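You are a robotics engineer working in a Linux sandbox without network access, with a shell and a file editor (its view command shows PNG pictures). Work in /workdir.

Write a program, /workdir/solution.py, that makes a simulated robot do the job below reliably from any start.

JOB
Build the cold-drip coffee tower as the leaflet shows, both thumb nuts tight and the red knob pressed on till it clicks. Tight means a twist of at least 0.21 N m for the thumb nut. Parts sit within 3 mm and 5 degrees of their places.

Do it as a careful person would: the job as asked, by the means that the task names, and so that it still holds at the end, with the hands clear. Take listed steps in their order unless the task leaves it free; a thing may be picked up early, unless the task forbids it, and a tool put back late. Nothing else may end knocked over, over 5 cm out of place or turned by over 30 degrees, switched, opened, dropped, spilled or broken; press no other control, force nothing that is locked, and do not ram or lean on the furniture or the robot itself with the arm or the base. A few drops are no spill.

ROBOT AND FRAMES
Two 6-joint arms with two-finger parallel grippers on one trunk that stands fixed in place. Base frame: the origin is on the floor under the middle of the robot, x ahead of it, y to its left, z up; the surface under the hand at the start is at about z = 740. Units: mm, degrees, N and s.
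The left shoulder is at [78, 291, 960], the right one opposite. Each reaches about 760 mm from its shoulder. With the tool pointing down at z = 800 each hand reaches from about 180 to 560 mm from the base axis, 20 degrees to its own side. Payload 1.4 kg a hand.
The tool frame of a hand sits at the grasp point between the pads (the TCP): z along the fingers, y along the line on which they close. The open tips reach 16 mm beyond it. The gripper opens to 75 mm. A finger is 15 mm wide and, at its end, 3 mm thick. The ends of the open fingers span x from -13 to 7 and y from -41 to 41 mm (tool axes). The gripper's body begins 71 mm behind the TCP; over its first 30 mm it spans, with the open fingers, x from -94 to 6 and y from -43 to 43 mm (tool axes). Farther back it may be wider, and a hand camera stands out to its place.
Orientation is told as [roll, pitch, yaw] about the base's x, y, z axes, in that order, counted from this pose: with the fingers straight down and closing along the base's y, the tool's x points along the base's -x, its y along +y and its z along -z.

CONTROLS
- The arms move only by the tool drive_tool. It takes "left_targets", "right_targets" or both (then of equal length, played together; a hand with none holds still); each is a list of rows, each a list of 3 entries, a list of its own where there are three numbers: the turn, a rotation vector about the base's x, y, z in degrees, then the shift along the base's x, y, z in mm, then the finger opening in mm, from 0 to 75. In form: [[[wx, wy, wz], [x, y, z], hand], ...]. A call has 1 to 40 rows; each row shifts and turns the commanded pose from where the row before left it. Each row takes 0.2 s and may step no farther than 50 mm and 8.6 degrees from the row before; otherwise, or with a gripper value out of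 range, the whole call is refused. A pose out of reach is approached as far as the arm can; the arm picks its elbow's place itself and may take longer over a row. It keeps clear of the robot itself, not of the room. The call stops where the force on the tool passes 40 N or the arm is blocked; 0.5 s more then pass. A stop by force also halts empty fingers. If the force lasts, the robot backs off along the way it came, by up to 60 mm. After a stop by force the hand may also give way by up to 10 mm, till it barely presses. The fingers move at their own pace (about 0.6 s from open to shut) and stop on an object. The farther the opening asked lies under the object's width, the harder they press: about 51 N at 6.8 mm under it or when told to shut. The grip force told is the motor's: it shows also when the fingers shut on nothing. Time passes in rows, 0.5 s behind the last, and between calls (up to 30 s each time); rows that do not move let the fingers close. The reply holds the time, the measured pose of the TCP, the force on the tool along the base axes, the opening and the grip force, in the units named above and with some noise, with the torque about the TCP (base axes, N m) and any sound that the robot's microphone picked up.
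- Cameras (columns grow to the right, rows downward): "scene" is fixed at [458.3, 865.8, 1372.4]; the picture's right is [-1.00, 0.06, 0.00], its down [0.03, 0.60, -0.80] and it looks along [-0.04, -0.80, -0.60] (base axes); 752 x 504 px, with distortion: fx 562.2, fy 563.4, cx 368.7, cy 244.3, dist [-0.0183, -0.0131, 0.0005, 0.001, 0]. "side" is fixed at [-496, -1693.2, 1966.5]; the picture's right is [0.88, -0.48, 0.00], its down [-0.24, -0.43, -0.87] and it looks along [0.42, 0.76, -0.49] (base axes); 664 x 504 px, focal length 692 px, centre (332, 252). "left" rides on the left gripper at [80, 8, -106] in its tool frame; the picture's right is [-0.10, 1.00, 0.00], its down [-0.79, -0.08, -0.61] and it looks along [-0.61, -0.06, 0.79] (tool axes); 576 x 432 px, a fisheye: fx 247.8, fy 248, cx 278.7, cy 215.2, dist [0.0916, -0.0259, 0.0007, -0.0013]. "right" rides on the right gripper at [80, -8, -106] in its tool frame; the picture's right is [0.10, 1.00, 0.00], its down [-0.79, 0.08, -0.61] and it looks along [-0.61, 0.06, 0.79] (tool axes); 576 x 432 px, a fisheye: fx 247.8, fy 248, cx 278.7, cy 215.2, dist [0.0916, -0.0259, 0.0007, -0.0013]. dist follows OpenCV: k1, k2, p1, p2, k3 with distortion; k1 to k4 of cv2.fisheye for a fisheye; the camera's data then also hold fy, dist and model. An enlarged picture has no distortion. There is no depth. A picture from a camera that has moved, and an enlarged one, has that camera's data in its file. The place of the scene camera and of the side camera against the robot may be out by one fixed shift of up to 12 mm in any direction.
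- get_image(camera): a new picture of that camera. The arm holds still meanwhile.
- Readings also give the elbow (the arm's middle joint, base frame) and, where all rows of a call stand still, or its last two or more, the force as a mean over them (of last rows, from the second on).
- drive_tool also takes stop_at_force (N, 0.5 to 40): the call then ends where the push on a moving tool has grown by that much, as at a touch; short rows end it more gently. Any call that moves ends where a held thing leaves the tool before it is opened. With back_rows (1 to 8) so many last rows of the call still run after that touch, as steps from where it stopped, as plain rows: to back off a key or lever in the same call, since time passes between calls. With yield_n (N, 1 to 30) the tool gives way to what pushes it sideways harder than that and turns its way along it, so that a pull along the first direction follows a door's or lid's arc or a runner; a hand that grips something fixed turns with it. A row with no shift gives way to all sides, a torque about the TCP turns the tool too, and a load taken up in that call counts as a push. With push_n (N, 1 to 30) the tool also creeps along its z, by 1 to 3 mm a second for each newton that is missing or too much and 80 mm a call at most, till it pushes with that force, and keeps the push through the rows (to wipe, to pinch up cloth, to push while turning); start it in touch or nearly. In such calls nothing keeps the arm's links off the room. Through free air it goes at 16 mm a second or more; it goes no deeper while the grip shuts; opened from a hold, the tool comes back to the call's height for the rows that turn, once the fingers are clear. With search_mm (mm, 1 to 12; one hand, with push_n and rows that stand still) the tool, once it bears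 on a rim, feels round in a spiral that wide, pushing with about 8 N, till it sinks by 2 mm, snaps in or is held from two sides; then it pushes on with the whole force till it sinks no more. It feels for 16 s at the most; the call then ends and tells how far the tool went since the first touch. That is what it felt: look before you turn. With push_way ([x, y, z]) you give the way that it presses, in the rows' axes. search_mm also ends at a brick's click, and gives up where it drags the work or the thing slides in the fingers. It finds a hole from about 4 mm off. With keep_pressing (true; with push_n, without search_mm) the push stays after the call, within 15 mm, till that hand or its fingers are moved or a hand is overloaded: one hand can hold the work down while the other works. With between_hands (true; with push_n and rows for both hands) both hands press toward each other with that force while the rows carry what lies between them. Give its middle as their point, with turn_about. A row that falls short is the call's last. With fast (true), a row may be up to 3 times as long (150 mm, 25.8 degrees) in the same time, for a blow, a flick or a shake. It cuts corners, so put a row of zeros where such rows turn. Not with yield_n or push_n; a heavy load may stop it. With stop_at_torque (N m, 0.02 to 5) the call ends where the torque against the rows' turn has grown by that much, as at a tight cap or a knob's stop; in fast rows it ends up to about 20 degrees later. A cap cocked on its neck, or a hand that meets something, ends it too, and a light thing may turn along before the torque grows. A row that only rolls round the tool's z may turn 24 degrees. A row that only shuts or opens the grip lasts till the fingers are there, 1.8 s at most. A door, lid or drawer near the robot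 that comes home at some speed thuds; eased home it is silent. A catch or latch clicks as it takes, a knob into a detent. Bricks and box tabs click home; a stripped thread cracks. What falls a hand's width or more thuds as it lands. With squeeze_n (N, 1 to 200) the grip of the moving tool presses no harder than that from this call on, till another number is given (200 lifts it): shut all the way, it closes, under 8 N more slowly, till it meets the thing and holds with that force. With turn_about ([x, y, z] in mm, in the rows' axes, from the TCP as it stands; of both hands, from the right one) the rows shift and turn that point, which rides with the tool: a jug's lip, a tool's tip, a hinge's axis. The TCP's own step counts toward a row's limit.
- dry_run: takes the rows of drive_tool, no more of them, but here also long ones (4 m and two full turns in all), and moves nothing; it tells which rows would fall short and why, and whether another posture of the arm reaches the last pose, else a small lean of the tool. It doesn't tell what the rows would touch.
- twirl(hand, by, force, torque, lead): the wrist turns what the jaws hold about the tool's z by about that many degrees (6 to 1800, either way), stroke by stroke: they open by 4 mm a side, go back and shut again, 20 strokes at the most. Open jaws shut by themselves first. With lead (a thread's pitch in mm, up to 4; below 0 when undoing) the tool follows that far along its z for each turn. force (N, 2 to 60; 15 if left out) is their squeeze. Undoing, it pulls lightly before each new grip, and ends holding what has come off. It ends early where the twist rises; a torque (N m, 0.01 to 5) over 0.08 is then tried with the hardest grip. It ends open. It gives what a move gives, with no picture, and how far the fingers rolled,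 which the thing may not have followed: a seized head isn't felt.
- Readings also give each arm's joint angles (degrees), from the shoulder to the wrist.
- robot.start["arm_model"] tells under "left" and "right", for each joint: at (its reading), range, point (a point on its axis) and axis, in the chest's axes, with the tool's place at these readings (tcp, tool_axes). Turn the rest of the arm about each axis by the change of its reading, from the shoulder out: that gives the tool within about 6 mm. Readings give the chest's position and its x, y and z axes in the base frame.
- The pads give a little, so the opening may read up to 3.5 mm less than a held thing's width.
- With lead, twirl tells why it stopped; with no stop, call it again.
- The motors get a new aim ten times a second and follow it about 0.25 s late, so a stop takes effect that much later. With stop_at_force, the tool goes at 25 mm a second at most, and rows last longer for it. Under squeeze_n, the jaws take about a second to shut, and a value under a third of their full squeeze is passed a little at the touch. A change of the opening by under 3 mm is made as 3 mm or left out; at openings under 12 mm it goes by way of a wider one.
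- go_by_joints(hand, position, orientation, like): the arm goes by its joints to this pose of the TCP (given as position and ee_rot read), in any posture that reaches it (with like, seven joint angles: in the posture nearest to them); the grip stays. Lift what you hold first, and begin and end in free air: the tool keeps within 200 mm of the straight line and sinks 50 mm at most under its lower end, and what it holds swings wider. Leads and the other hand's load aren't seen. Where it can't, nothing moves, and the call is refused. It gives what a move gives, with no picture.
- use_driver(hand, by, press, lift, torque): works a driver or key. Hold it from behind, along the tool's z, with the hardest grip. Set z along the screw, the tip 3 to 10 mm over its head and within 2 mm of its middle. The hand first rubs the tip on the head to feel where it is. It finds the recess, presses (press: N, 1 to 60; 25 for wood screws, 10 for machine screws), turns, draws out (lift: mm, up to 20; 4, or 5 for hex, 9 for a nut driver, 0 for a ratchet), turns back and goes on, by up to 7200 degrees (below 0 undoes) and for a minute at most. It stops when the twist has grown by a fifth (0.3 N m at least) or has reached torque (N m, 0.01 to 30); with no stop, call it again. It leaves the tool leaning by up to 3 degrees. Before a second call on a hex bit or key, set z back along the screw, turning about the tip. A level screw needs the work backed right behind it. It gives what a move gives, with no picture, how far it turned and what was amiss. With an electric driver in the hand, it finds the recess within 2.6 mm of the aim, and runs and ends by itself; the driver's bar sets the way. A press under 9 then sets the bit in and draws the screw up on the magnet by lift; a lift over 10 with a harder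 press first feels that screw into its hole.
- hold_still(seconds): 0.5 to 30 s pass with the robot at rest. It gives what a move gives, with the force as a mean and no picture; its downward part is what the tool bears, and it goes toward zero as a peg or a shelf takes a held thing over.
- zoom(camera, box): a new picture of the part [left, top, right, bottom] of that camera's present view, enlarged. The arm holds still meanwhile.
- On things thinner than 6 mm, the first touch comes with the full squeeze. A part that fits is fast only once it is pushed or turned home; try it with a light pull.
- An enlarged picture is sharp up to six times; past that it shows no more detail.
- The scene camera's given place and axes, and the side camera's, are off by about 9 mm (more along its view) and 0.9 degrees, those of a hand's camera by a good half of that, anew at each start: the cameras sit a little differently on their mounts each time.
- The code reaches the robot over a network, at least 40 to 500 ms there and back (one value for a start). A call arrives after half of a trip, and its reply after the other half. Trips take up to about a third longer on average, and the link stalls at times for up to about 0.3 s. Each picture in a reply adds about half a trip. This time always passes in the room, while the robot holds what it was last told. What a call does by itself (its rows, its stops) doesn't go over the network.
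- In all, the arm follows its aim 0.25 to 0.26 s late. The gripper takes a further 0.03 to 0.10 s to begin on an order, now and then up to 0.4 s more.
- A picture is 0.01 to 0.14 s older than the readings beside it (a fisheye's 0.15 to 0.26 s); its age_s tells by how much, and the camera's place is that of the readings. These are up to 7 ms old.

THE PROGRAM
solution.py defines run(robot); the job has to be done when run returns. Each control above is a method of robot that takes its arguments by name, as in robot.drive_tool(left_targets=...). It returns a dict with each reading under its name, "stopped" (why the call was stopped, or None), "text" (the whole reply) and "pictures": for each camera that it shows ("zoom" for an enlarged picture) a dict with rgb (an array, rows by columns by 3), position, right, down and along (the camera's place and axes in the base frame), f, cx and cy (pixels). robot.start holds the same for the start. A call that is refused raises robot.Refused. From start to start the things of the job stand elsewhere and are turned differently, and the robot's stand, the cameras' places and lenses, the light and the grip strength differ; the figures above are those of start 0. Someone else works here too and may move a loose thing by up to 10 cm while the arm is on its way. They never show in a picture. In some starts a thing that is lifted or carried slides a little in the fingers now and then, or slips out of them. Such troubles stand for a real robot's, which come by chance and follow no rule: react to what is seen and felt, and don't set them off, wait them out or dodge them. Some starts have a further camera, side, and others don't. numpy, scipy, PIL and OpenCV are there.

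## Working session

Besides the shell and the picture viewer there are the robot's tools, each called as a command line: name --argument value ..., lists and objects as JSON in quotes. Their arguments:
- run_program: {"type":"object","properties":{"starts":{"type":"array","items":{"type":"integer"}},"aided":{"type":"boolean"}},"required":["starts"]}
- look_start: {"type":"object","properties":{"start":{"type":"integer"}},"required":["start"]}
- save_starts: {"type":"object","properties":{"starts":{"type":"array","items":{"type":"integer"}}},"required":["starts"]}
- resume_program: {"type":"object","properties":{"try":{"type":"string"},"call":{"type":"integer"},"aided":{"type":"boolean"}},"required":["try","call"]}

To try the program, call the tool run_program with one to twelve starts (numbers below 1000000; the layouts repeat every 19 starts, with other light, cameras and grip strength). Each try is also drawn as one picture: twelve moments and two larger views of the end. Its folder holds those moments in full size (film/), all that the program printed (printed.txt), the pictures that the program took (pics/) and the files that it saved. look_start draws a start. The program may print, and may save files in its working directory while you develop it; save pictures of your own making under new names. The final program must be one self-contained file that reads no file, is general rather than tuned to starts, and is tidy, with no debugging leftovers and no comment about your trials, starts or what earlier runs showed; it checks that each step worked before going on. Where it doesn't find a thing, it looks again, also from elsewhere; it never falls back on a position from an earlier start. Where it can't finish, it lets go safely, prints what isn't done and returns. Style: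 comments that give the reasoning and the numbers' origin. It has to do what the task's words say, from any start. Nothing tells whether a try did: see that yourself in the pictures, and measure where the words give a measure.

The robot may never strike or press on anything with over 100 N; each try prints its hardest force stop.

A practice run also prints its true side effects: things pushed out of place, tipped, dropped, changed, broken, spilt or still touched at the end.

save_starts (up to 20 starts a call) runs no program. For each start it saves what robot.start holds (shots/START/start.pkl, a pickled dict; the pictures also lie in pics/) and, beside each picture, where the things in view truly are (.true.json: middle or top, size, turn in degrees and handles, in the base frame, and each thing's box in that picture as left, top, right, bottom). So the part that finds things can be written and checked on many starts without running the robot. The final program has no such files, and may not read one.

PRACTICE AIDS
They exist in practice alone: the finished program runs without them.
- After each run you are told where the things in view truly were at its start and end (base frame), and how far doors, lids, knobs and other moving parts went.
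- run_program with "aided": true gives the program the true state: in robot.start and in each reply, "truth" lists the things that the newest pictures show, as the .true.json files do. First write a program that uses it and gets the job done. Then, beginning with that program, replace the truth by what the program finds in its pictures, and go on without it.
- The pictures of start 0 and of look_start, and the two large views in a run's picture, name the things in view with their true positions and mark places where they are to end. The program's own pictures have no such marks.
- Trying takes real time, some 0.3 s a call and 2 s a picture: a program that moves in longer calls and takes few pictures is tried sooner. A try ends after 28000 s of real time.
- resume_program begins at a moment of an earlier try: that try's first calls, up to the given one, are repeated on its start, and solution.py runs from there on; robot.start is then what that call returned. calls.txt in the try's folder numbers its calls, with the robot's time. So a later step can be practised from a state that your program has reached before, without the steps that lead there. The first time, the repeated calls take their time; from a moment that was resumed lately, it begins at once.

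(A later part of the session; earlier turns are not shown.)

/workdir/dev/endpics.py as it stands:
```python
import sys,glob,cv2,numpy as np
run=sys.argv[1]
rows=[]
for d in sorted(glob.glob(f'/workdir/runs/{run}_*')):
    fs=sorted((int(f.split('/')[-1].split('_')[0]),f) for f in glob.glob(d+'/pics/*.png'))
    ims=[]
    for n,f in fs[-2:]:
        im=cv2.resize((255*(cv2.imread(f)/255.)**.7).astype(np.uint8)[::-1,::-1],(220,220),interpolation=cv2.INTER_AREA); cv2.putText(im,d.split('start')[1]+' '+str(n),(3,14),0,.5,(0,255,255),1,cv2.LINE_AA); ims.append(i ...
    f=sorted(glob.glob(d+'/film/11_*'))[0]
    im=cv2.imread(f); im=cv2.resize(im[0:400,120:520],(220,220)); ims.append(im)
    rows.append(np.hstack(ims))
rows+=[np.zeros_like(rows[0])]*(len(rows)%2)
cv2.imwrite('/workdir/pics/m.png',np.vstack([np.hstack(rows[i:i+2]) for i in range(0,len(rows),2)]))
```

run_program --starts '[1020,1021,1022,1023,1024,1025,1026,1027,1028,1029]' --aided false

```text
start 1020: the program ran to its end; ended at 2329 s after 1216 calls; force stops 0; side effects: none; picture: runs/057_start1020/film.png
truly, at the start (base frame, mm): dripper base middle [527.0, 103.0, 852.0], turned 21.0 degrees; long spacer middle [495.0, 426.0, 800.0], turned -83.0 degrees; short spacer middle [508.0, 327.0, 785.0], turned -83.0 degrees; walnut shelf middle [695.0, 197.0, 746.0], turned -84.0 degrees; long spacer middle [501.0, 377.0, 800.0], turned -83.0 degrees; short spacer middle [514.0, 277.0, 785.0], turned -83.0 degrees; walnut shelf middle [297.0, 287.0, 746.0], turned -100.0 degrees; coffee carafe middle [291.0, 48.0, 777.0], turned -54.0 degrees; filter cup middle [511.0, -83.0, 773.0], turned 129.0 degrees; mesh filter middle [395.0, -39.0, 754.0], turned -158.0 degrees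; shower disc middle [370.0, -126.0, 748.0], turned 113.0 degrees; seat collar middle [443.0, -247.0, 748.0], turned 1.0 degrees; water reservoir middle [333.0, -377.0, 779.0], turned -178.0 degrees; valve rod middle [520.0, 228.0, 799.0], turned -83.0 degrees; reservoir lid middle [329.0, 139.0, 748.0], turned -159.0 degrees; thumb nut middle [377.0, 397.0, 747.0], turned 85.0 degrees
truly, at the end (base frame, mm): dripper base middle [284.0, 1.0, 852.0], turned 87.0 degrees; long spacer middle [287.0, 63.0, 808.0], turned 166.0 degrees; short spacer middle [280.0, -61.0, 905.0], turned -144.0 degrees; walnut shelf middle [284.0, 1.0, 946.0], turned -93.0 degrees; long spacer middle [280.0, -61.0, 808.0], turned -171.0 degrees; short spacer middle [288.0, 63.0, 905.0], turned -131.0 degrees; walnut shelf middle [284.0, 1.0, 864.0], turned 87.0 degrees; coffee carafe middle [283.0, 2.0, 795.0], turned -13.0 degrees; filter cup middle [283.0, 2.0, 877.0], turned -174.0 degrees; mesh filter middle [283.0, 3.0, 887.0], turned -133.0 degrees; shower disc middle [283.0, 2.0, 911.0], turned 140.0 degrees; seat collar middle [284.0, 2.0, 953.0], turned 44.0 degrees; water reservoir middle [285.0, 2.0, 977.0], turned -104.0 degrees; valve rod middle [285.0, 2.0, 991.0], turned -109.0 degrees; reservoir lid middle [286.0, 2.0, 1017.0], turned -174.0 degrees; thumb nut middle [288.0, 63.0, 959.0], turned 117.0 degrees

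start 1021: the program ran to its end; ended at 2076 s after 1175 calls; force stops 0; side effects: none; picture: runs/057_start1021/film.png
truly, at the start (base frame, mm): dripper base middle [290.0, 71.0, 852.0], turned -172.0 degrees; long spacer middle [570.0, 347.0, 800.0], turned -107.0 degrees; short spacer middle [541.0, 251.0, 785.0], turned -107.0 degrees; walnut shelf middle [391.0, 236.0, 746.0], turned -85.0 degrees; long spacer middle [555.0, 299.0, 800.0], turned -107.0 degrees; short spacer middle [526.0, 203.0, 785.0], turned -107.0 degrees; walnut shelf middle [286.0, 290.0, 746.0], turned 95.0 degrees; coffee carafe middle [390.0, -118.0, 777.0], turned 20.0 degrees; filter cup middle [451.0, 51.0, 773.0], turned -86.0 degrees; mesh filter middle [530.0, 69.0, 754.0], turned -5.0 degrees; shower disc middle [217.0, -229.0, 748.0], turned 105.0 degrees; seat collar middle [399.0, -206.0, 748.0], turned -23.0 degrees; water reservoir middle [459.0, -376.0, 779.0], turned -27.0 degrees; valve rod middle [511.0, 156.0, 799.0], turned -107.0 degrees; reservoir lid middle [253.0, -64.0, 748.0], turned 53.0 degrees; thumb nut middle [437.0, 361.0, 747.0], turned 4.0 degrees
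truly, at the end (base frame, mm): dripper base middle [311.0, 3.0, 852.0], turned -106.0 degrees; long spacer middle [294.0, -57.0, 808.0], turned 177.0 degrees; short spacer middle [294.0, -57.0, 905.0], turned 175.0 degrees; walnut shelf middle [311.0, 2.0, 864.0], turned -106.0 degrees; long spacer middle [328.0, 62.0, 808.0], turned 162.0 degrees; short spacer middle [328.0, 62.0, 905.0], turned -150.0 degrees; walnut shelf middle [311.0, 3.0, 946.0], turned 74.0 degrees; coffee carafe middle [310.0, 4.0, 795.0], turned -22.0 degrees; filter cup middle [310.0, 2.0, 877.0], turned -145.0 degrees; mesh filter middle [310.0, 1.0, 887.0], turned -48.0 degrees; shower disc middle [311.0, 1.0, 911.0], turned -27.0 degrees; seat collar middle [311.0, 3.0, 953.0], turned 27.0 degrees; water reservoir middle [311.0, 4.0, 977.0], turned 34.0 degrees; valve rod middle [312.0, 4.0, 991.0], turned -134.0 degrees; reservoir lid middle [312.0, 5.0, 1017.0], turned 4.0 degrees; thumb nut middle [328.0, 62.0, 959.0], turned -9.0 degrees
Beginning the step again after a mishap: the base is not at its site.

start 1022: the program ran to its end; ended at 179 s after 83 calls; force stops 0; side effects: none; picture: runs/057_start1022/film.png
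truly, at the start (base frame, mm): dripper base middle [365.0, 100.0, 852.0], turned -98.0 degrees; long spacer middle [492.0, 425.0, 800.0], turned -90.0 degrees; short spacer middle [492.0, 325.0, 785.0], turned -90.0 degrees; walnut shelf middle [327.0, 282.0, 746.0], turned 148.0 degrees; long spacer middle [492.0, 375.0, 800.0], turned -90.0 degrees; short spacer middle [492.0, 275.0, 785.0], turned -90.0 degrees; walnut shelf middle [647.0, 214.0, 746.0], turned -69.0 degrees; coffee carafe middle [211.0, -25.0, 777.0], turned 166.0 degrees; filter cup middle [306.0, -63.0, 773.0], turned 146.0 degrees; mesh filter middle [496.0, 133.0, 754.0], turned 102.0 degrees; shower disc middle [367.0, -161.0, 748.0], turned 0.0 degrees; seat collar middle [418.0, -258.0, 748.0], turned -78.0 degrees; water reservoir middle [440.0, -72.0, 779.0], turned -15.0 degrees; valve rod middle [492.0, 225.0, 799.0], turned -90.0 degrees; reservoir lid middle [284.0, -310.0, 748.0], turned 64.0 degrees; thumb nut middle [232.0, 57.0, 747.0], turned 166.0 degrees
truly, at the end (base frame, mm): dripper base middle [365.0, 100.0, 852.0], turned -98.0 degrees; long spacer middle [492.0, 425.0, 800.0], turned -90.0 degrees; short spacer middle [492.0, 325.0, 785.0], turned -90.0 degrees; walnut shelf middle [327.0, 282.0, 746.0], turned 148.0 degrees; long spacer middle [492.0, 375.0, 800.0], turned -90.0 degrees; short spacer middle [492.0, 275.0, 785.0], turned -90.0 degrees; walnut shelf middle [647.0, 214.0, 746.0], turned -69.0 degrees; coffee carafe middle [195.0, 37.0, 768.0], turned -145.0 degrees; filter cup middle [306.0, -63.0, 773.0], turned 146.0 degrees; mesh filter middle [496.0, 133.0, 754.0], turned 102.0 degrees; shower disc middle [367.0, -161.0, 748.0], turned 0.0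 degrees; seat collar middle [418.0, -258.0, 748.0], turned -78.0 degrees; water reservoir middle [440.0, -72.0, 779.0], turned -15.0 degrees; valve rod middle [492.0, 225.0, 799.0], turned -90.0 degrees; reservoir lid middle [284.0, -310.0, 748.0], turned 64.0 degrees; thumb nut middle [456.0, -163.0, 747.0], turned 62.0 degrees
Beginning the step again after a mishap: the carafe slipped out of the fingers.
Beginning the step again after a mishap: the carafe is out of reach.
Beginning the step again after a mishap: the carafe is out of reach.
Beginning the step again after a mishap: the carafe is out of reach.
Stopped: the carafe is out of reach. Not done: long 2, long 1, carafe, shelf 1, cup, mesh, short 2, short 1, disc, shelf 2, collar, nut 1, nut 2, reservoir, valve, lid, knob.

start 1023: the program ran to its end; ended at 2317 s after 1221 calls; force stops 0; side effects: none; picture: runs/057_start1023/film.png
truly, at the start (base frame, mm): dripper base middle [431.0, 72.0, 852.0], turned -96.0 degrees; long spacer middle [517.0, 417.0, 800.0], turned -66.0 degrees; short spacer middle [558.0, 326.0, 785.0], turned -66.0 degrees; walnut shelf middle [597.0, 123.0, 746.0], turned 17.0 degrees; long spacer middle [538.0, 371.0, 800.0], turned -66.0 degrees; short spacer middle [579.0, 280.0, 785.0], turned -66.0 degrees; walnut shelf middle [272.0, 126.0, 746.0], turned 103.0 degrees; coffee carafe middle [393.0, -346.0, 777.0], turned 177.0 degrees; filter cup middle [499.0, -260.0, 773.0], turned 133.0 degrees; mesh filter middle [431.0, -60.0, 754.0], turned -84.0 degrees; shower disc middle [507.0, -142.0, 748.0], turned 176.0 degrees; seat collar middle [405.0, -162.0, 748.0], turned -138.0 degrees; water reservoir middle [485.0, -383.0, 779.0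], turned -142.0 degrees; valve rod middle [599.0, 235.0, 799.0], turned -66.0 degrees; reservoir lid middle [275.0, -46.0, 748.0], turned 64.0 degrees; thumb nut middle [323.0, 298.0, 747.0], turned -28.0 degrees
truly, at the end (base frame, mm): dripper base middle [294.0, 0.0, 852.0], turned -87.0 degrees; long spacer middle [289.0, 61.0, 808.0], turned -166.0 degrees; short spacer middle [289.0, 61.0, 905.0], turned -113.0 degrees; walnut shelf middle [293.0, 0.0, 946.0], turned -87.0 degrees; long spacer middle [297.0, -63.0, 808.0], turned -11.0 degrees; short spacer middle [297.0, -62.0, 905.0], turned -130.0 degrees; walnut shelf middle [294.0, -1.0, 864.0], turned 94.0 degrees; coffee carafe middle [293.0, 0.0, 795.0], turned -169.0 degrees; filter cup middle [293.0, -1.0, 877.0], turned -136.0 degrees; mesh filter middle [293.0, 0.0, 887.0], turned -55.0 degrees; shower disc middle [293.0, 0.0, 911.0], turned -140.0 degrees; seat collar middle [293.0, 0.0, 953.0], turned -89.0 degrees; water reservoir middle [293.0, 1.0, 977.0], turned -83.0 degrees; valve rod middle [294.0, 1.0, 991.0], turned -105.0 degrees; reservoir lid middle [294.0, 0.0, 1017.0], turned 18.0 degrees; thumb nut middle [290.0, 61.0, 959.0], turned -13.0 degrees
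Beginning the step again after a mishap: the long spacer slipped out of the fingers.
Beginning the step again after a mishap: the collar is not where it was.

start 1024: the program ran to its end; ended at 2008 s after 1139 calls; force stops 0; side effects: none; picture: runs/057_start1024/film.png
truly, at the start (base frame, mm): dripper base middle [437.0, -130.0, 852.0], turned -90.0 degrees; long spacer middle [544.0, 189.0, 800.0], turned -72.0 degrees; short spacer middle [574.0, 94.0, 785.0], turned -72.0 degrees; walnut shelf middle [424.0, 92.0, 746.0], turned -93.0 degrees; long spacer middle [559.0, 141.0, 800.0], turned -72.0 degrees; short spacer middle [590.0, 46.0, 785.0], turned -72.0 degrees; walnut shelf middle [295.0, 130.0, 746.0], turned 112.0 degrees; coffee carafe middle [535.0, -364.0, 777.0], turned -19.0 degrees; filter cup middle [543.0, -183.0, 773.0], turned -26.0 degrees; mesh filter middle [629.0, -76.0, 754.0], turned 5.0 degrees; shower disc middle [453.0, -419.0, 748.0], turned -98.0 degrees; seat collar middle [435.0, -531.0, 748.0], turned 101.0 degrees; water reservoir middle [336.0, -253.0, 779.0], turned 1.0 degrees; valve rod middle [605.0, -1.0, 799.0], turned -72.0 degrees; reservoir lid middle [332.0, -377.0, 748.0], turned 24.0 degrees; thumb nut middle [288.0, -98.0, 747.0], turned 127.0 degrees
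truly, at the end (base frame, mm): dripper base middle [302.0, -3.0, 852.0], turned -97.0 degrees; long spacer middle [295.0, -64.0, 808.0], turned -132.0 degrees; short spacer middle [310.0, 59.0, 905.0], turned -95.0 degrees; walnut shelf middle [303.0, -3.0, 864.0], turned -97.0 degrees; long spacer middle [310.0, 59.0, 808.0], turned -57.0 degrees; walnut shelf middle [302.0, -3.0, 946.0], turned 83.0 degrees; coffee carafe middle [301.0, -2.0, 795.0], turned -11.0 degrees; filter cup middle [302.0, -3.0, 877.0], turned -48.0 degrees; mesh filter middle [302.0, -2.0, 887.0], turned 45.0 degrees; shower disc middle [302.0, -2.0, 911.0], turned -44.0 degrees; seat collar middle [303.0, -3.0, 953.0], turned 169.0 degrees; water reservoir middle [303.0, -2.0, 977.0], turned 17.0 degrees; valve rod middle [303.0, -1.0, 991.0], turned -52.0 degrees; reservoir lid middle [303.0, -1.0, 1017.0], turned 117.0 degrees; thumb nut middle [295.0, -64.0, 959.0], turned -18.0 degrees; thumb nut middle [310.0, 59.0, 959.0], turned 150.0 degrees

start 1025: the program ran to its end; ended at 2367 s after 1153 calls; force stops 0; side effects: none; picture: runs/057_start1025/film.png
truly, at the start (base frame, mm): dripper base middle [398.0, -16.0, 852.0], turned -22.0 degrees; long spacer middle [480.0, 334.0, 800.0], turned -92.0 degrees; short spacer middle [476.0, 234.0, 785.0], turned -92.0 degrees; walnut shelf middle [561.0, 102.0, 746.0], turned 87.0 degrees; long spacer middle [478.0, 284.0, 800.0], turned -92.0 degrees; short spacer middle [474.0, 184.0, 785.0], turned -92.0 degrees; walnut shelf middle [291.0, 181.0, 746.0], turned -123.0 degrees; coffee carafe middle [411.0, -367.0, 777.0], turned -62.0 degrees; filter cup middle [576.0, -47.0, 773.0], turned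 67.0 degrees; mesh filter middle [353.0, -177.0, 754.0], turned 70.0 degrees; shower disc middle [342.0, -268.0, 748.0], turned 31.0 degrees; seat collar middle [242.0, -264.0, 748.0], turned 161.0 degrees; water reservoir middle [356.0, -499.0, 779.0], turned -156.0 degrees; valve rod middle [472.0, 134.0, 799.0], turned -92.0 degrees; reservoir lid middle [246.0, -128.0, 748.0], turned -78.0 degrees; thumb nut middle [402.0, 199.0, 747.0], turned -121.0 degrees
truly, at the end (base frame, mm): dripper base middle [303.0, -10.0, 852.0], turned -87.0 degrees; long spacer middle [307.0, -72.0, 808.0], turned -157.0 degrees; short spacer middle [306.0, -72.0, 905.0], turned -138.0 degrees; walnut shelf middle [303.0, -10.0, 946.0], turned 93.0 degrees; long spacer middle [300.0, 51.0, 808.0], turned -168.0 degrees; short spacer middle [300.0, 52.0, 905.0], turned -122.0 degrees; walnut shelf middle [303.0, -10.0, 864.0], turned -87.0 degrees; coffee carafe middle [303.0, -10.0, 795.0], turned -48.0 degrees; filter cup middle [303.0, -10.0, 877.0], turned 143.0 degrees; mesh filter middle [303.0, -10.0, 887.0], turned 100.0 degrees; shower disc middle [302.0, -10.0, 911.0], turned 45.0 degrees; seat collar middle [304.0, -10.0, 953.0], turned 84.0 degrees; water reservoir middle [304.0, -10.0, 977.0], turned -82.0 degrees; valve rod middle [304.0, -10.0, 991.0], turned -121.0 degrees; reservoir lid middle [305.0, -10.0, 1017.0], turned -61.0 degrees; thumb nut middle [300.0, 52.0, 959.0], turned -87.0 degrees
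Beginning the step again after a mishap: the mesh has slid in the fingers.

start 1026: the program ran to its end; ended at 2099 s after 1153 calls; force stops 0; side effects: none; picture: runs/057_start1026/film.png
truly, at the start (base frame, mm): dripper base middle [381.0, 42.0, 852.0], turned -92.0 degrees; long spacer middle [569.0, 311.0, 800.0], turned -67.0 degrees; short spacer middle [609.0, 219.0, 785.0], turned -67.0 degrees; walnut shelf middle [433.0, 332.0, 746.0], turned -93.0 degrees; long spacer middle [589.0, 265.0, 800.0], turned -67.0 degrees; short spacer middle [628.0, 173.0, 785.0], turned -67.0 degrees; walnut shelf middle [212.0, 304.0, 746.0], turned 80.0 degrees; coffee carafe middle [263.0, 16.0, 777.0], turned 3.0 degrees; filter cup middle [350.0, -361.0, 773.0], turned -100.0 degrees; mesh filter middle [255.0, -249.0, 754.0], turned -115.0 degrees; shower disc middle [488.0, -273.0, 748.0], turned -101.0 degrees; seat collar middle [476.0, -358.0, 748.0], turned -3.0 degrees; water reservoir middle [442.0, -139.0, 779.0], turned -32.0 degrees; valve rod middle [648.0, 127.0, 799.0], turned -67.0 degrees; reservoir lid middle [339.0, -104.0, 748.0], turned 123.0 degrees; thumb nut middle [660.0, 437.0, 747.0], turned 158.0 degrees
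truly, at the end (base frame, mm): dripper base middle [303.0, -1.0, 852.0], turned -100.0 degrees; long spacer middle [314.0, 59.0, 808.0], turned -167.0 degrees; short spacer middle [314.0, 60.0, 905.0], turned -124.0 degrees; walnut shelf middle [303.0, -2.0, 864.0], turned 79.0 degrees; long spacer middle [292.0, -63.0, 808.0], turned -139.0 degrees; short spacer middle [291.0, -62.0, 905.0], turned -123.0 degrees; walnut shelf middle [303.0, -1.0, 946.0], turned -101.0 degrees; coffee carafe middle [303.0, 0.0, 795.0], turned -81.0 degrees; filter cup middle [303.0, -2.0, 877.0], turned -5.0 degrees; mesh filter middle [304.0, -2.0, 887.0], turned -140.0 degrees; shower disc middle [304.0, -2.0, 911.0], turned -36.0 degrees; seat collar middle [304.0, -1.0, 953.0], turned 31.0 degrees; water reservoir middle [304.0, -2.0, 977.0], turned -15.0 degrees; valve rod middle [304.0, -2.0, 991.0], turned -94.0 degrees; reservoir lid middle [305.0, -2.0, 1017.0], turned 141.0 degrees; thumb nut middle [292.0, -62.0, 959.0], turned -111.0 degrees

start 1027: the program ran to its end; ended at 2340 s after 1227 calls; force stops 0; side effects: none; picture: runs/057_start1027/film.png
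truly, at the start (base frame, mm): dripper base middle [388.0, -67.0, 852.0], turned 94.0 degrees; long spacer middle [688.0, 201.0, 800.0], turned -106.0 degrees; short spacer middle [660.0, 105.0, 785.0], turned -106.0 degrees; walnut shelf middle [485.0, 146.0, 746.0], turned -89.0 degrees; long spacer middle [674.0, 153.0, 800.0], turned -106.0 degrees; short spacer middle [646.0, 57.0, 785.0], turned -106.0 degrees; walnut shelf middle [359.0, 214.0, 746.0], turned -94.0 degrees; coffee carafe middle [522.0, -110.0, 777.0], turned 167.0 degrees; filter cup middle [535.0, -292.0, 773.0], turned -86.0 degrees; mesh filter middle [490.0, -208.0, 754.0], turned 55.0 degrees; shower disc middle [271.0, -357.0, 748.0], turned 27.0 degrees; seat collar middle [391.0, -324.0, 748.0], turned 128.0 degrees; water reservoir middle [501.0, -464.0, 779.0], turned 177.0 degrees; valve rod middle [632.0, 9.0, 799.0], turned -106.0 degrees; reservoir lid middle [390.0, -225.0, 748.0], turned 79.0 degrees; thumb nut middle [288.0, -19.0, 747.0], turned -8.0 degrees
truly, at the end (base frame, mm): dripper base middle [325.0, 1.0, 852.0], turned 87.0 degrees; long spacer middle [322.0, -60.0, 808.0], turned -157.0 degrees; short spacer middle [327.0, 63.0, 905.0], turned -141.0 degrees; walnut shelf middle [324.0, 2.0, 864.0], turned -93.0 degrees; long spacer middle [327.0, 63.0, 808.0], turned 169.0 degrees; short spacer middle [322.0, -61.0, 905.0], turned -138.0 degrees; walnut shelf middle [324.0, 1.0, 946.0], turned -93.0 degrees; coffee carafe middle [325.0, 2.0, 795.0], turned 131.0 degrees; filter cup middle [324.0, 2.0, 877.0], turned -3.0 degrees; mesh filter middle [324.0, 3.0, 887.0], turned 92.0 degrees; shower disc middle [324.0, 3.0, 911.0], turned 167.0 degrees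; seat collar middle [325.0, 1.0, 953.0], turned 163.0 degrees; water reservoir middle [325.0, 1.0, 977.0], turned -123.0 degrees; valve rod middle [325.0, 1.0, 991.0], turned -119.0 degrees; reservoir lid middle [326.0, 1.0, 1017.0], turned 115.0 degrees; thumb nut middle [322.0, -61.0, 959.0], turned -79.0 degrees
Beginning the step again after a mishap: the nut is not where it was.
Beginning the step again after a mishap: the base is not at its site.

start 1028: the program ran to its end; ended at 2476 s after 1332 calls; force stops 0; side effects: none; picture: runs/057_start1028/film.png
truly, at the start (base frame, mm): dripper base middle [395.0, 35.0, 852.0], turned -51.0 degrees; long spacer middle [497.0, 378.0, 800.0], turned -94.0 degrees; short spacer middle [491.0, 279.0, 785.0], turned -94.0 degrees; walnut shelf middle [402.0, 236.0, 746.0], turned -91.0 degrees; long spacer middle [494.0, 329.0, 800.0], turned -94.0 degrees; short spacer middle [488.0, 229.0, 785.0], turned -94.0 degrees; walnut shelf middle [240.0, 265.0, 746.0], turned 65.0 degrees; coffee carafe middle [560.0, -16.0, 777.0], turned 155.0 degrees; filter cup middle [466.0, -162.0, 773.0], turned -111.0 degrees; mesh filter middle [370.0, -267.0, 754.0], turned 126.0 degrees; shower disc middle [269.0, -316.0, 748.0], turned -87.0 degrees; seat collar middle [452.0, -247.0, 748.0], turned -99.0 degrees; water reservoir middle [424.0, -401.0, 779.0], turned 89.0 degrees; valve rod middle [485.0, 179.0, 799.0], turned -94.0 degrees; reservoir lid middle [278.0, -140.0, 748.0], turned -154.0 degrees; thumb nut middle [566.0, 160.0, 747.0], turned -114.0 degrees
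truly, at the end (base frame, mm): dripper base middle [303.0, 1.0, 852.0], turned -100.0 degrees; long spacer middle [291.0, -59.0, 808.0], turned 177.0 degrees; short spacer middle [314.0, 62.0, 905.0], turned -152.0 degrees; walnut shelf middle [302.0, 1.0, 864.0], turned -100.0 degrees; long spacer middle [314.0, 62.0, 808.0], turned 163.0 degrees; short spacer middle [291.0, -59.0, 905.0], turned -153.0 degrees; walnut shelf middle [302.0, 1.0, 946.0], turned 79.0 degrees; coffee carafe middle [302.0, 1.0, 795.0], turned 173.0 degrees; filter cup middle [302.0, 2.0, 877.0], turned -51.0 degrees; mesh filter middle [303.0, 3.0, 887.0], turned 172.0 degrees; shower disc middle [302.0, 2.0, 911.0], turned 34.0 degrees; seat collar middle [302.0, 2.0, 953.0], turned -67.0 degrees; water reservoir middle [302.0, 3.0, 977.0], turned 149.0 degrees; valve rod middle [302.0, 3.0, 991.0], turned -122.0 degrees; reservoir lid middle [303.0, 4.0, 1017.0], turned 179.0 degrees; thumb nut middle [314.0, 62.0, 959.0], turned 25.0 degrees
Beginning the step again after a mishap: the base is not at its site.

start 1029: the program ran to its end; ended at 2594 s after 1331 calls; force stops 0; side effects: none; picture: runs/057_start1029/film.png
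truly, at the start (base frame, mm): dripper base middle [457.0, -13.0, 852.0], turned -141.0 degrees; long spacer middle [538.0, 344.0, 800.0], turned -85.0 degrees; short spacer middle [548.0, 244.0, 785.0], turned -85.0 degrees; walnut shelf middle [429.0, 206.0, 746.0], turned -89.0 degrees; long spacer middle [543.0, 294.0, 800.0], turned -85.0 degrees; short spacer middle [553.0, 194.0, 785.0], turned -85.0 degrees; walnut shelf middle [328.0, 181.0, 746.0], turned -78.0 degrees; coffee carafe middle [661.0, -36.0, 777.0], turned 98.0 degrees; filter cup middle [286.0, -162.0, 773.0], turned 16.0 degrees; mesh filter middle [410.0, -328.0, 754.0], turned 124.0 degrees; shower disc middle [446.0, -227.0, 748.0], turned -89.0 degrees; seat collar middle [498.0, -476.0, 748.0], turned 137.0 degrees; water reservoir middle [505.0, -371.0, 779.0], turned -70.0 degrees; valve rod middle [557.0, 145.0, 799.0], turned -85.0 degrees; reservoir lid middle [337.0, -427.0, 748.0], turned -134.0 degrees; thumb nut middle [283.0, 19.0, 747.0], turned -13.0 degrees
truly, at the end (base frame, mm): dripper base middle [297.0, -2.0, 852.0], turned -93.0 degrees; long spacer middle [294.0, -64.0, 808.0], turned 156.0 degrees; short spacer middle [299.0, 60.0, 905.0], turned -132.0 degrees; walnut shelf middle [296.0, -1.0, 946.0], turned -93.0 degrees; long spacer middle [299.0, 60.0, 808.0], turned -174.0 degrees; short spacer middle [294.0, -64.0, 905.0], turned -132.0 degrees; walnut shelf middle [297.0, -1.0, 864.0], turned -92.0 degrees; coffee carafe middle [297.0, -2.0, 795.0], turned 127.0 degrees; filter cup middle [296.0, -1.0, 877.0], turned 41.0 degrees; mesh filter middle [295.0, -1.0, 887.0], turned 180.0 degrees; shower disc middle [294.0, -1.0, 911.0], turned -49.0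 degrees; seat collar middle [296.0, -2.0, 953.0], turned -151.0 degrees; water reservoir middle [297.0, -1.0, 977.0], turned -4.0 degrees; valve rod middle [297.0, -1.0, 991.0], turned -103.0 degrees; reservoir lid middle [298.0, 0.0, 1017.0], turned -60.0 degrees; thumb nut middle [299.0, 60.0, 959.0], turned -31.0 degrees
Beginning the step again after a mishap: the long spacer slipped out of the fingers.
Beginning the step again after a mishap: the nut slipped out of the fingers.
Beginning the step again after a mishap: the reservoir has slid in the fingers.
```

```bash
cd /workdir && cmp solution.py dev/sol_v3.py && echo same && python3 dev/endpics.py 057 && ls -la pics/m.png && ls runs | tail -15
```

```text
same
-rw-r--r-- 1 agent agent 2273446 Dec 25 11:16 pics/m.png
056_start112
056_start115
056_start116
056_start117
056_start118
057_start1020
057_start1021
057_start1022
057_start1023
057_start1024
057_start1025
057_start1026
057_start1027
057_start1028
057_start1029
```

View /workdir/pics/m.png

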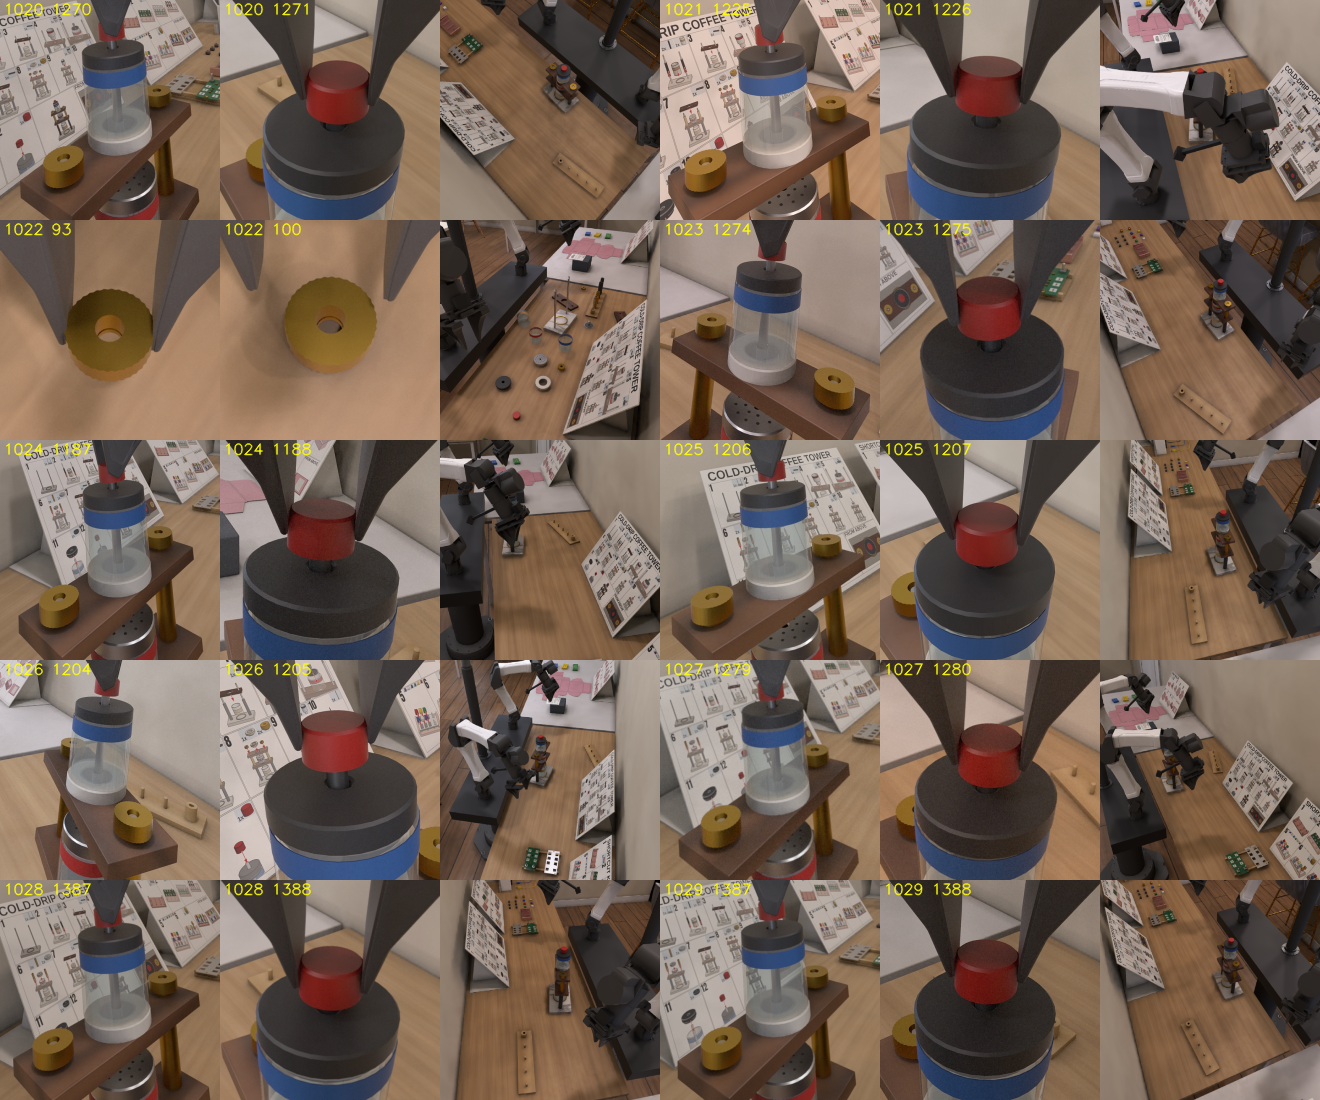

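View /workdir/runs/057_start1022/film.png

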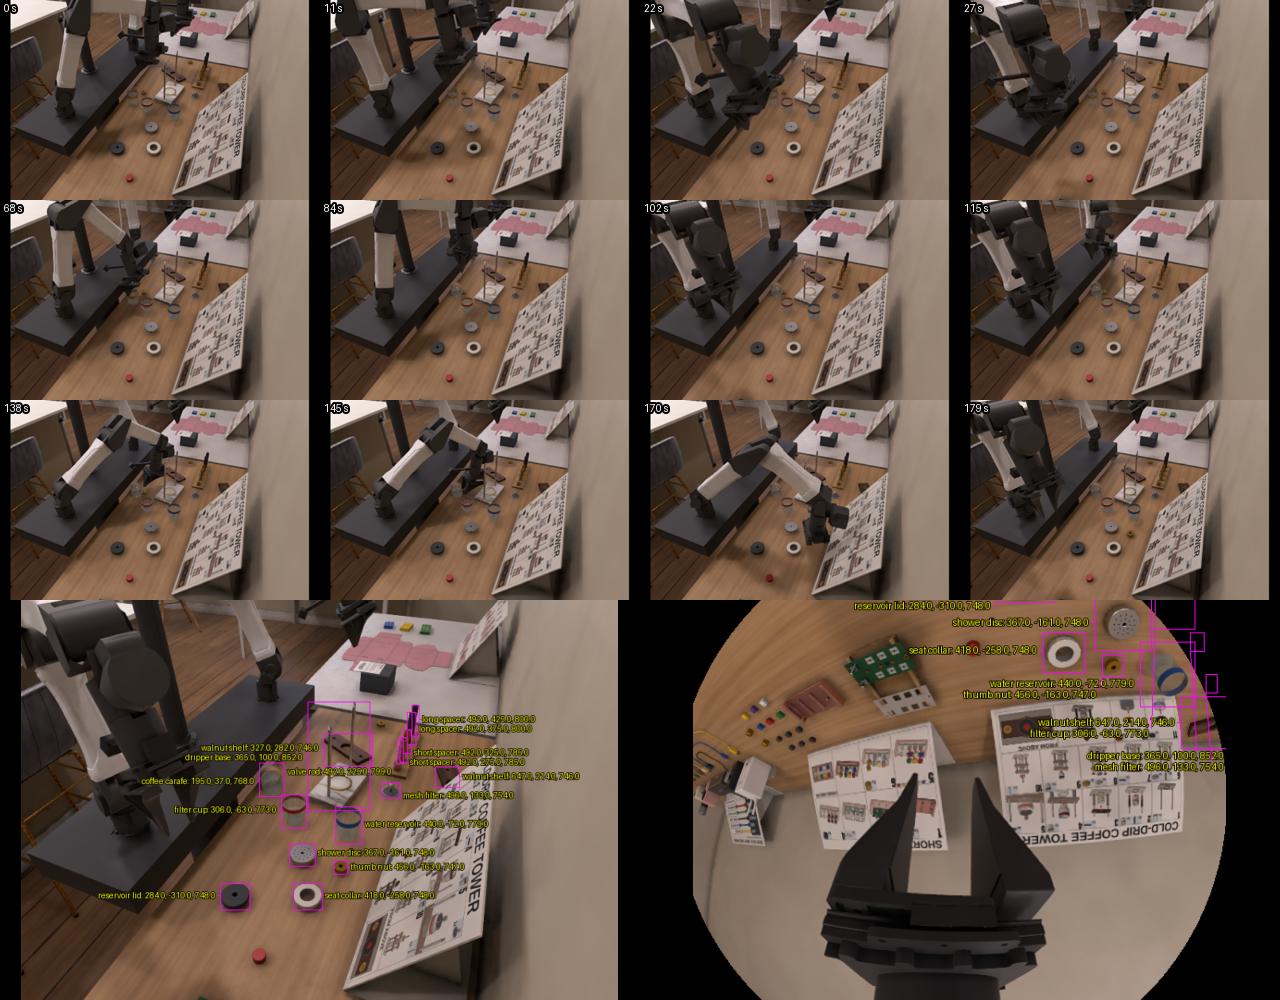

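```bash
cd /workdir && for d in runs/057_*; do echo "== $d"; cat $d/printed.txt; done; ls runs/057_start1022; wc solution.py
```

```text
== runs/057_start1020
== runs/057_start1021
Beginning the step again after a mishap: the base is not at its site.
== runs/057_start1022
Beginning the step again after a mishap: the carafe slipped out of the fingers.
Beginning the step again after a mishap: the carafe is out of reach.
Beginning the step again after a mishap: the carafe is out of reach.
Beginning the step again after a mishap: the carafe is out of reach.
Stopped: the carafe is out of reach. Not done: long 2, long 1, carafe, shelf 1, cup, mesh, short 2, short 1, disc, shelf 2, collar, nut 1, nut 2, reservoir, valve, lid, knob.
== runs/057_start1023
Beginning the step again after a mishap: the long spacer slipped out of the fingers.
Beginning the step again after a mishap: the collar is not where it was.
== runs/057_start1024
== runs/057_start1025
Beginning the step again after a mishap: the mesh has slid in the fingers.
== runs/057_start1026
== runs/057_start1027
Beginning the step again after a mishap: the nut is not where it was.
Beginning the step again after a mishap: the base is not at its site.
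== runs/057_start1028
Beginning the step again after a mishap: the base is not at its site.
== runs/057_start1029
Beginning the step again after a mishap: the long spacer slipped out of the fingers.
Beginning the step again after a mishap: the nut slipped out of the fingers.
Beginning the step again after a mishap: the reservoir has slid in the fingers.
calls.txt
film
film.png
pics
printed.txt
solution.py
  2916  18244 143837 solution.py
```

```bash
cd /workdir && cat dev/endpics.py; for s in 1028 1029; do ls runs/057_start$s/pics | tail -6; tail -2 runs/057_start$s/calls.txt | cut -c1-200; done; md5sum runs/057_start102[89]/pics/1387* ; ls runs/057_start1022/film runs/057_start1022/pics | head -80; ls -ld --time-style=full-iso runs/05[4-7]_* | awk '{print $7,$9}'
```

```text
import sys,glob,cv2,numpy as np
run=sys.argv[1]
rows=[]
for d in sorted(glob.glob(f'/workdir/runs/{run}_*')):
    fs=sorted((int(f.split('/')[-1].split('_')[0]),f) for f in glob.glob(d+'/pics/*.png'))
    ims=[]
    for n,f in fs[-2:]:
        im=cv2.resize((255*(cv2.imread(f)/255.)**.7).astype(np.uint8)[::-1,::-1],(220,220),interpolation=cv2.INTER_AREA); cv2.putText(im,d.split('start')[1]+' '+str(n),(3,14),0,.5,(0,255,255),1,cv2.LINE_AA); ims.append(im)
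    f=sorted(glob.glob(d+'/film/11_*'))[0]
    im=cv2.imread(f); im=cv2.resize(im[0:400,120:520],(220,220)); ims.append(im)
    rows.append(np.hstack(ims))
rows+=[np.zeros_like(rows[0])]*(len(rows)%2)
cv2.imwrite('/workdir/pics/m.png',np.vstack([np.hstack(rows[i:i+2]) for i in range(0,len(rows),2)]))
991_zoom.json
991_zoom.png
998_zoom.json
998_zoom.png
999_zoom.json
999_zoom.png
1331 2469.9 s drive_tool
1332 2475.7 s drive_tool
990_zoom.json
990_zoom.png
993_zoom.json
993_zoom.png
997_zoom.json
997_zoom.png
1330 2588.4 s drive_tool
1331 2594.2 s drive_tool
b3b0b0e2f21564763c9030deca5a821f  runs/057_start1028/pics/1387_zoom.json
9040787cdee38d70ac5f742ddb1ca8e6  runs/057_start1028/pics/1387_zoom.png
0ecb168bfc452710b81c6878c926ba13  runs/057_start1029/pics/1387_zoom.json
edb8e5e674b1fbaee5c1029494dc6940  runs/057_start1029/pics/1387_zoom.png
runs/057_start1022/film:
00_0s.png
01_11s.png
02_22s.png
03_27s.png
04_68s.png
05_84s.png
06_102s.png
07_115s.png
08_138s.png
09_145s.png
10_170s.png
11_179s.png

runs/057_start1022/pics:
000_left.json
000_left.png
000_right.json
000_right.png
000_scene.json
000_scene.png
000_side.json
000_side.png
002_zoom.json
002_zoom.png
003_zoom.json
003_zoom.png
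006_zoom.json
006_zoom.png
007_zoom.json
007_zoom.png
009_left.json
009_left.png
010_zoom.json
010_zoom.png
011_zoom.json
011_zoom.png
012_right.json
012_right.png
013_zoom.json
013_zoom.png
014_zoom.json
014_zoom.png
017_left.json
017_left.png
018_zoom.json
018_zoom.png
019_zoom.json
019_zoom.png
020_right.json
020_right.png
021_zoom.json
021_zoom.png
022_zoom.json
022_zoom.png
025_left.json
025_left.png
026_zoom.json
026_zoom.png
027_zoom.json
027_zoom.png
028_right.json
028_right.png
029_zoom.json
029_zoom.png
030_zoom.json
030_zoom.png
032_left.json
032_left.png
033_zoom.json
033_zoom.png
035_zoom.json
035_zoom.png
036_right.json
036_right.png
037_zoom.json
037_zoom.png
038_zoom.json
038_zoom.png
040_left.json
09:10:21.720018461 runs/054_start1010
09:07:21.552010862 runs/054_start1011
09:15:10.912030659 runs/054_start1012
09:07:32.572011327 runs/054_start1013
09:16:56.164035098 runs/054_start1014
09:09:44.952016910 runs/054_start1015
09:20:56.556045237 runs/054_start1016
09:10:00.852017581 runs/054_start1017
09:06:22.480008370 runs/054_start1018
09:14:40.616029381 runs/054_start1019
09:44:09.908104007 runs/055_start110
09:47:53.924113455 runs/055_start111
09:40:12.000093972 runs/055_start112
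09:45:18.824106913 runs/055_start113
09:43:42.840102865 runs/055_start114
09:44:00.984103630 runs/055_start115
10:01:47.456148612 runs/056_start110
10:01:37.000148171 runs/056_start112
09:58:05.340139244 runs/056_start115
10:02:36.284150672 runs/056_start116
10:00:10.172144509 runs/056_start117
10:05:21.956157660 runs/056_start118
11:09:45.928320635 runs/057_start1020
11:06:54.424313402 runs/057_start1021
10:25:57.608209777 runs/057_start1022
11:09:39.576320367 runs/057_start1023
11:06:41.020312836 runs/057_start1024
11:09:48.032320724 runs/057_start1025
11:05:20.880309456 runs/057_start1026
11:12:48.588328340 runs/057_start1027
11:14:00.476331372 runs/057_start1028
11:15:03.840334044 runs/057_start1029
```

```bash
cd /workdir && cut -c1-220 runs/057_start1022/calls.txt | sed -n 1,120p
```

```text
1 2.5 s drive_tool
2 2.7 s zoom
3 3.1 s zoom
4 5.6 s drive_tool
5 5.8 s zoom
6 6.2 s zoom
7 8.8 s drive_tool
8 9.0 s get_image
9 9.3 s zoom
10 9.7 s zoom
11 10.0 s get_image
12 10.3 s zoom
13 10.6 s zoom
14 12.9 s drive_tool
15 13.1 s get_image
16 13.4 s zoom
17 13.7 s zoom
18 14.0 s get_image
19 14.3 s zoom
20 14.6 s zoom
21 16.9 s drive_tool
22 17.1 s get_image
23 17.4 s zoom
24 17.7 s zoom
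25 18.0 s get_image
26 18.4 s zoom
27 18.7 s zoom
28 21.5 s drive_tool
29 21.7 s get_image
30 22.0 s zoom
31 22.3 s zoom
32 22.7 s get_image
33 23.0 s zoom
34 23.3 s zoom
35 25.7 s drive_tool
36 25.9 s get_image
37 26.2 s zoom
38 26.6 s zoom
39 26.9 s get_image
40 27.2 s zoom
41 27.5 s zoom
42 63.1 s drive_tool
43 64.4 s drive_tool
44 64.6 s zoom
45 66.1 s drive_tool
46 68.4 s drive_tool
47 68.6 s zoom
48 70.5 s drive_tool
49 71.8 s drive_tool
50 73.1 s drive_tool
51 75.2 s drive_tool
52 77.0 s drive_tool
53 80.0 s drive_tool
54 84.0 s drive_tool
55 84.2 s zoom
56 92.2 s drive_tool
57 92.4 s zoom
58 102.5 s drive_tool
59 108.1 s drive_tool
60 108.3 s zoom
61 115.5 s drive_tool
62 115.7 s zoom
63 129.0 s drive_tool
64 137.5 s drive_tool
65 139.2 s drive_tool
66 139.4 s zoom
67 141.8 s drive_tool
68 142.0 s zoom
69 143.5 s drive_tool
70 144.8 s drive_tool
71 146.5 s drive_tool
72 147.8 s drive_tool
73 149.7 s drive_tool
74 151.6 s drive_tool
75 160.1 s drive_tool
76 160.3 s zoom
77 161.8 s drive_tool
78 164.0 s drive_tool
79 165.9 s drive_tool
80 168.1 s drive_tool
81 169.6 s drive_tool
82 169.7 s zoom
83 178.7 s drive_tool
```

```bash
cd /workdir && python3 - <<'E'
import cv2,glob,numpy as np
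d='runs/057_start1022'
fs=sorted((int(f.split('/')[-1].split('_')[0]),f) for f in glob.glob(d+'/pics/*.png'))
print([(n,f.split('_')[-1]) for n,f in fs[-16:]])
ims=[]
for n,f in fs[-14:-2]:
    im=cv2.resize((255*(cv2.imread(f)/255.)**.7).astype(np.uint8),(330,330),interpolation=cv2.INTER_AREA); cv2.putText(im,str(n),(3,14),0,.5,(0,255,255),1,cv2.LINE_AA); ims.append(im)
for k in ['00_0s','04_68s','05_84s','11_179s']:
    im=cv2.imread(f'{d}/film/{k}.png')[150:350,280:480]; im=cv2.resize((255*(im/255.)**.7).astype(np.uint8),(330,330),interpolation=cv2.INTER_CUBIC); cv2.putText(im,k,(3,14),0,.5,(0,255,255),1,cv2.LINE_AA); ims.append(im)
cv2.imwrite('pics/c1022.png',np.vstack([np.hstack(ims[i:i+4]) for i in range(0,16,4)]))
E
```

```text
[(40, 'left.png'), (41, 'zoom.png'), (42, 'zoom.png'), (43, 'right.png'), (44, 'zoom.png'), (46, 'zoom.png'), (50, 'zoom.png'), (54, 'zoom.png'), (64, 'zoom.png'), (67, 'zoom.png'), (72, 'zoom.png'), (75, 'zoom.png'), (81, 'zoom.png'), (83, 'zoom.png'), (93, 'zoom.png'), (100, 'zoom.png')]
```

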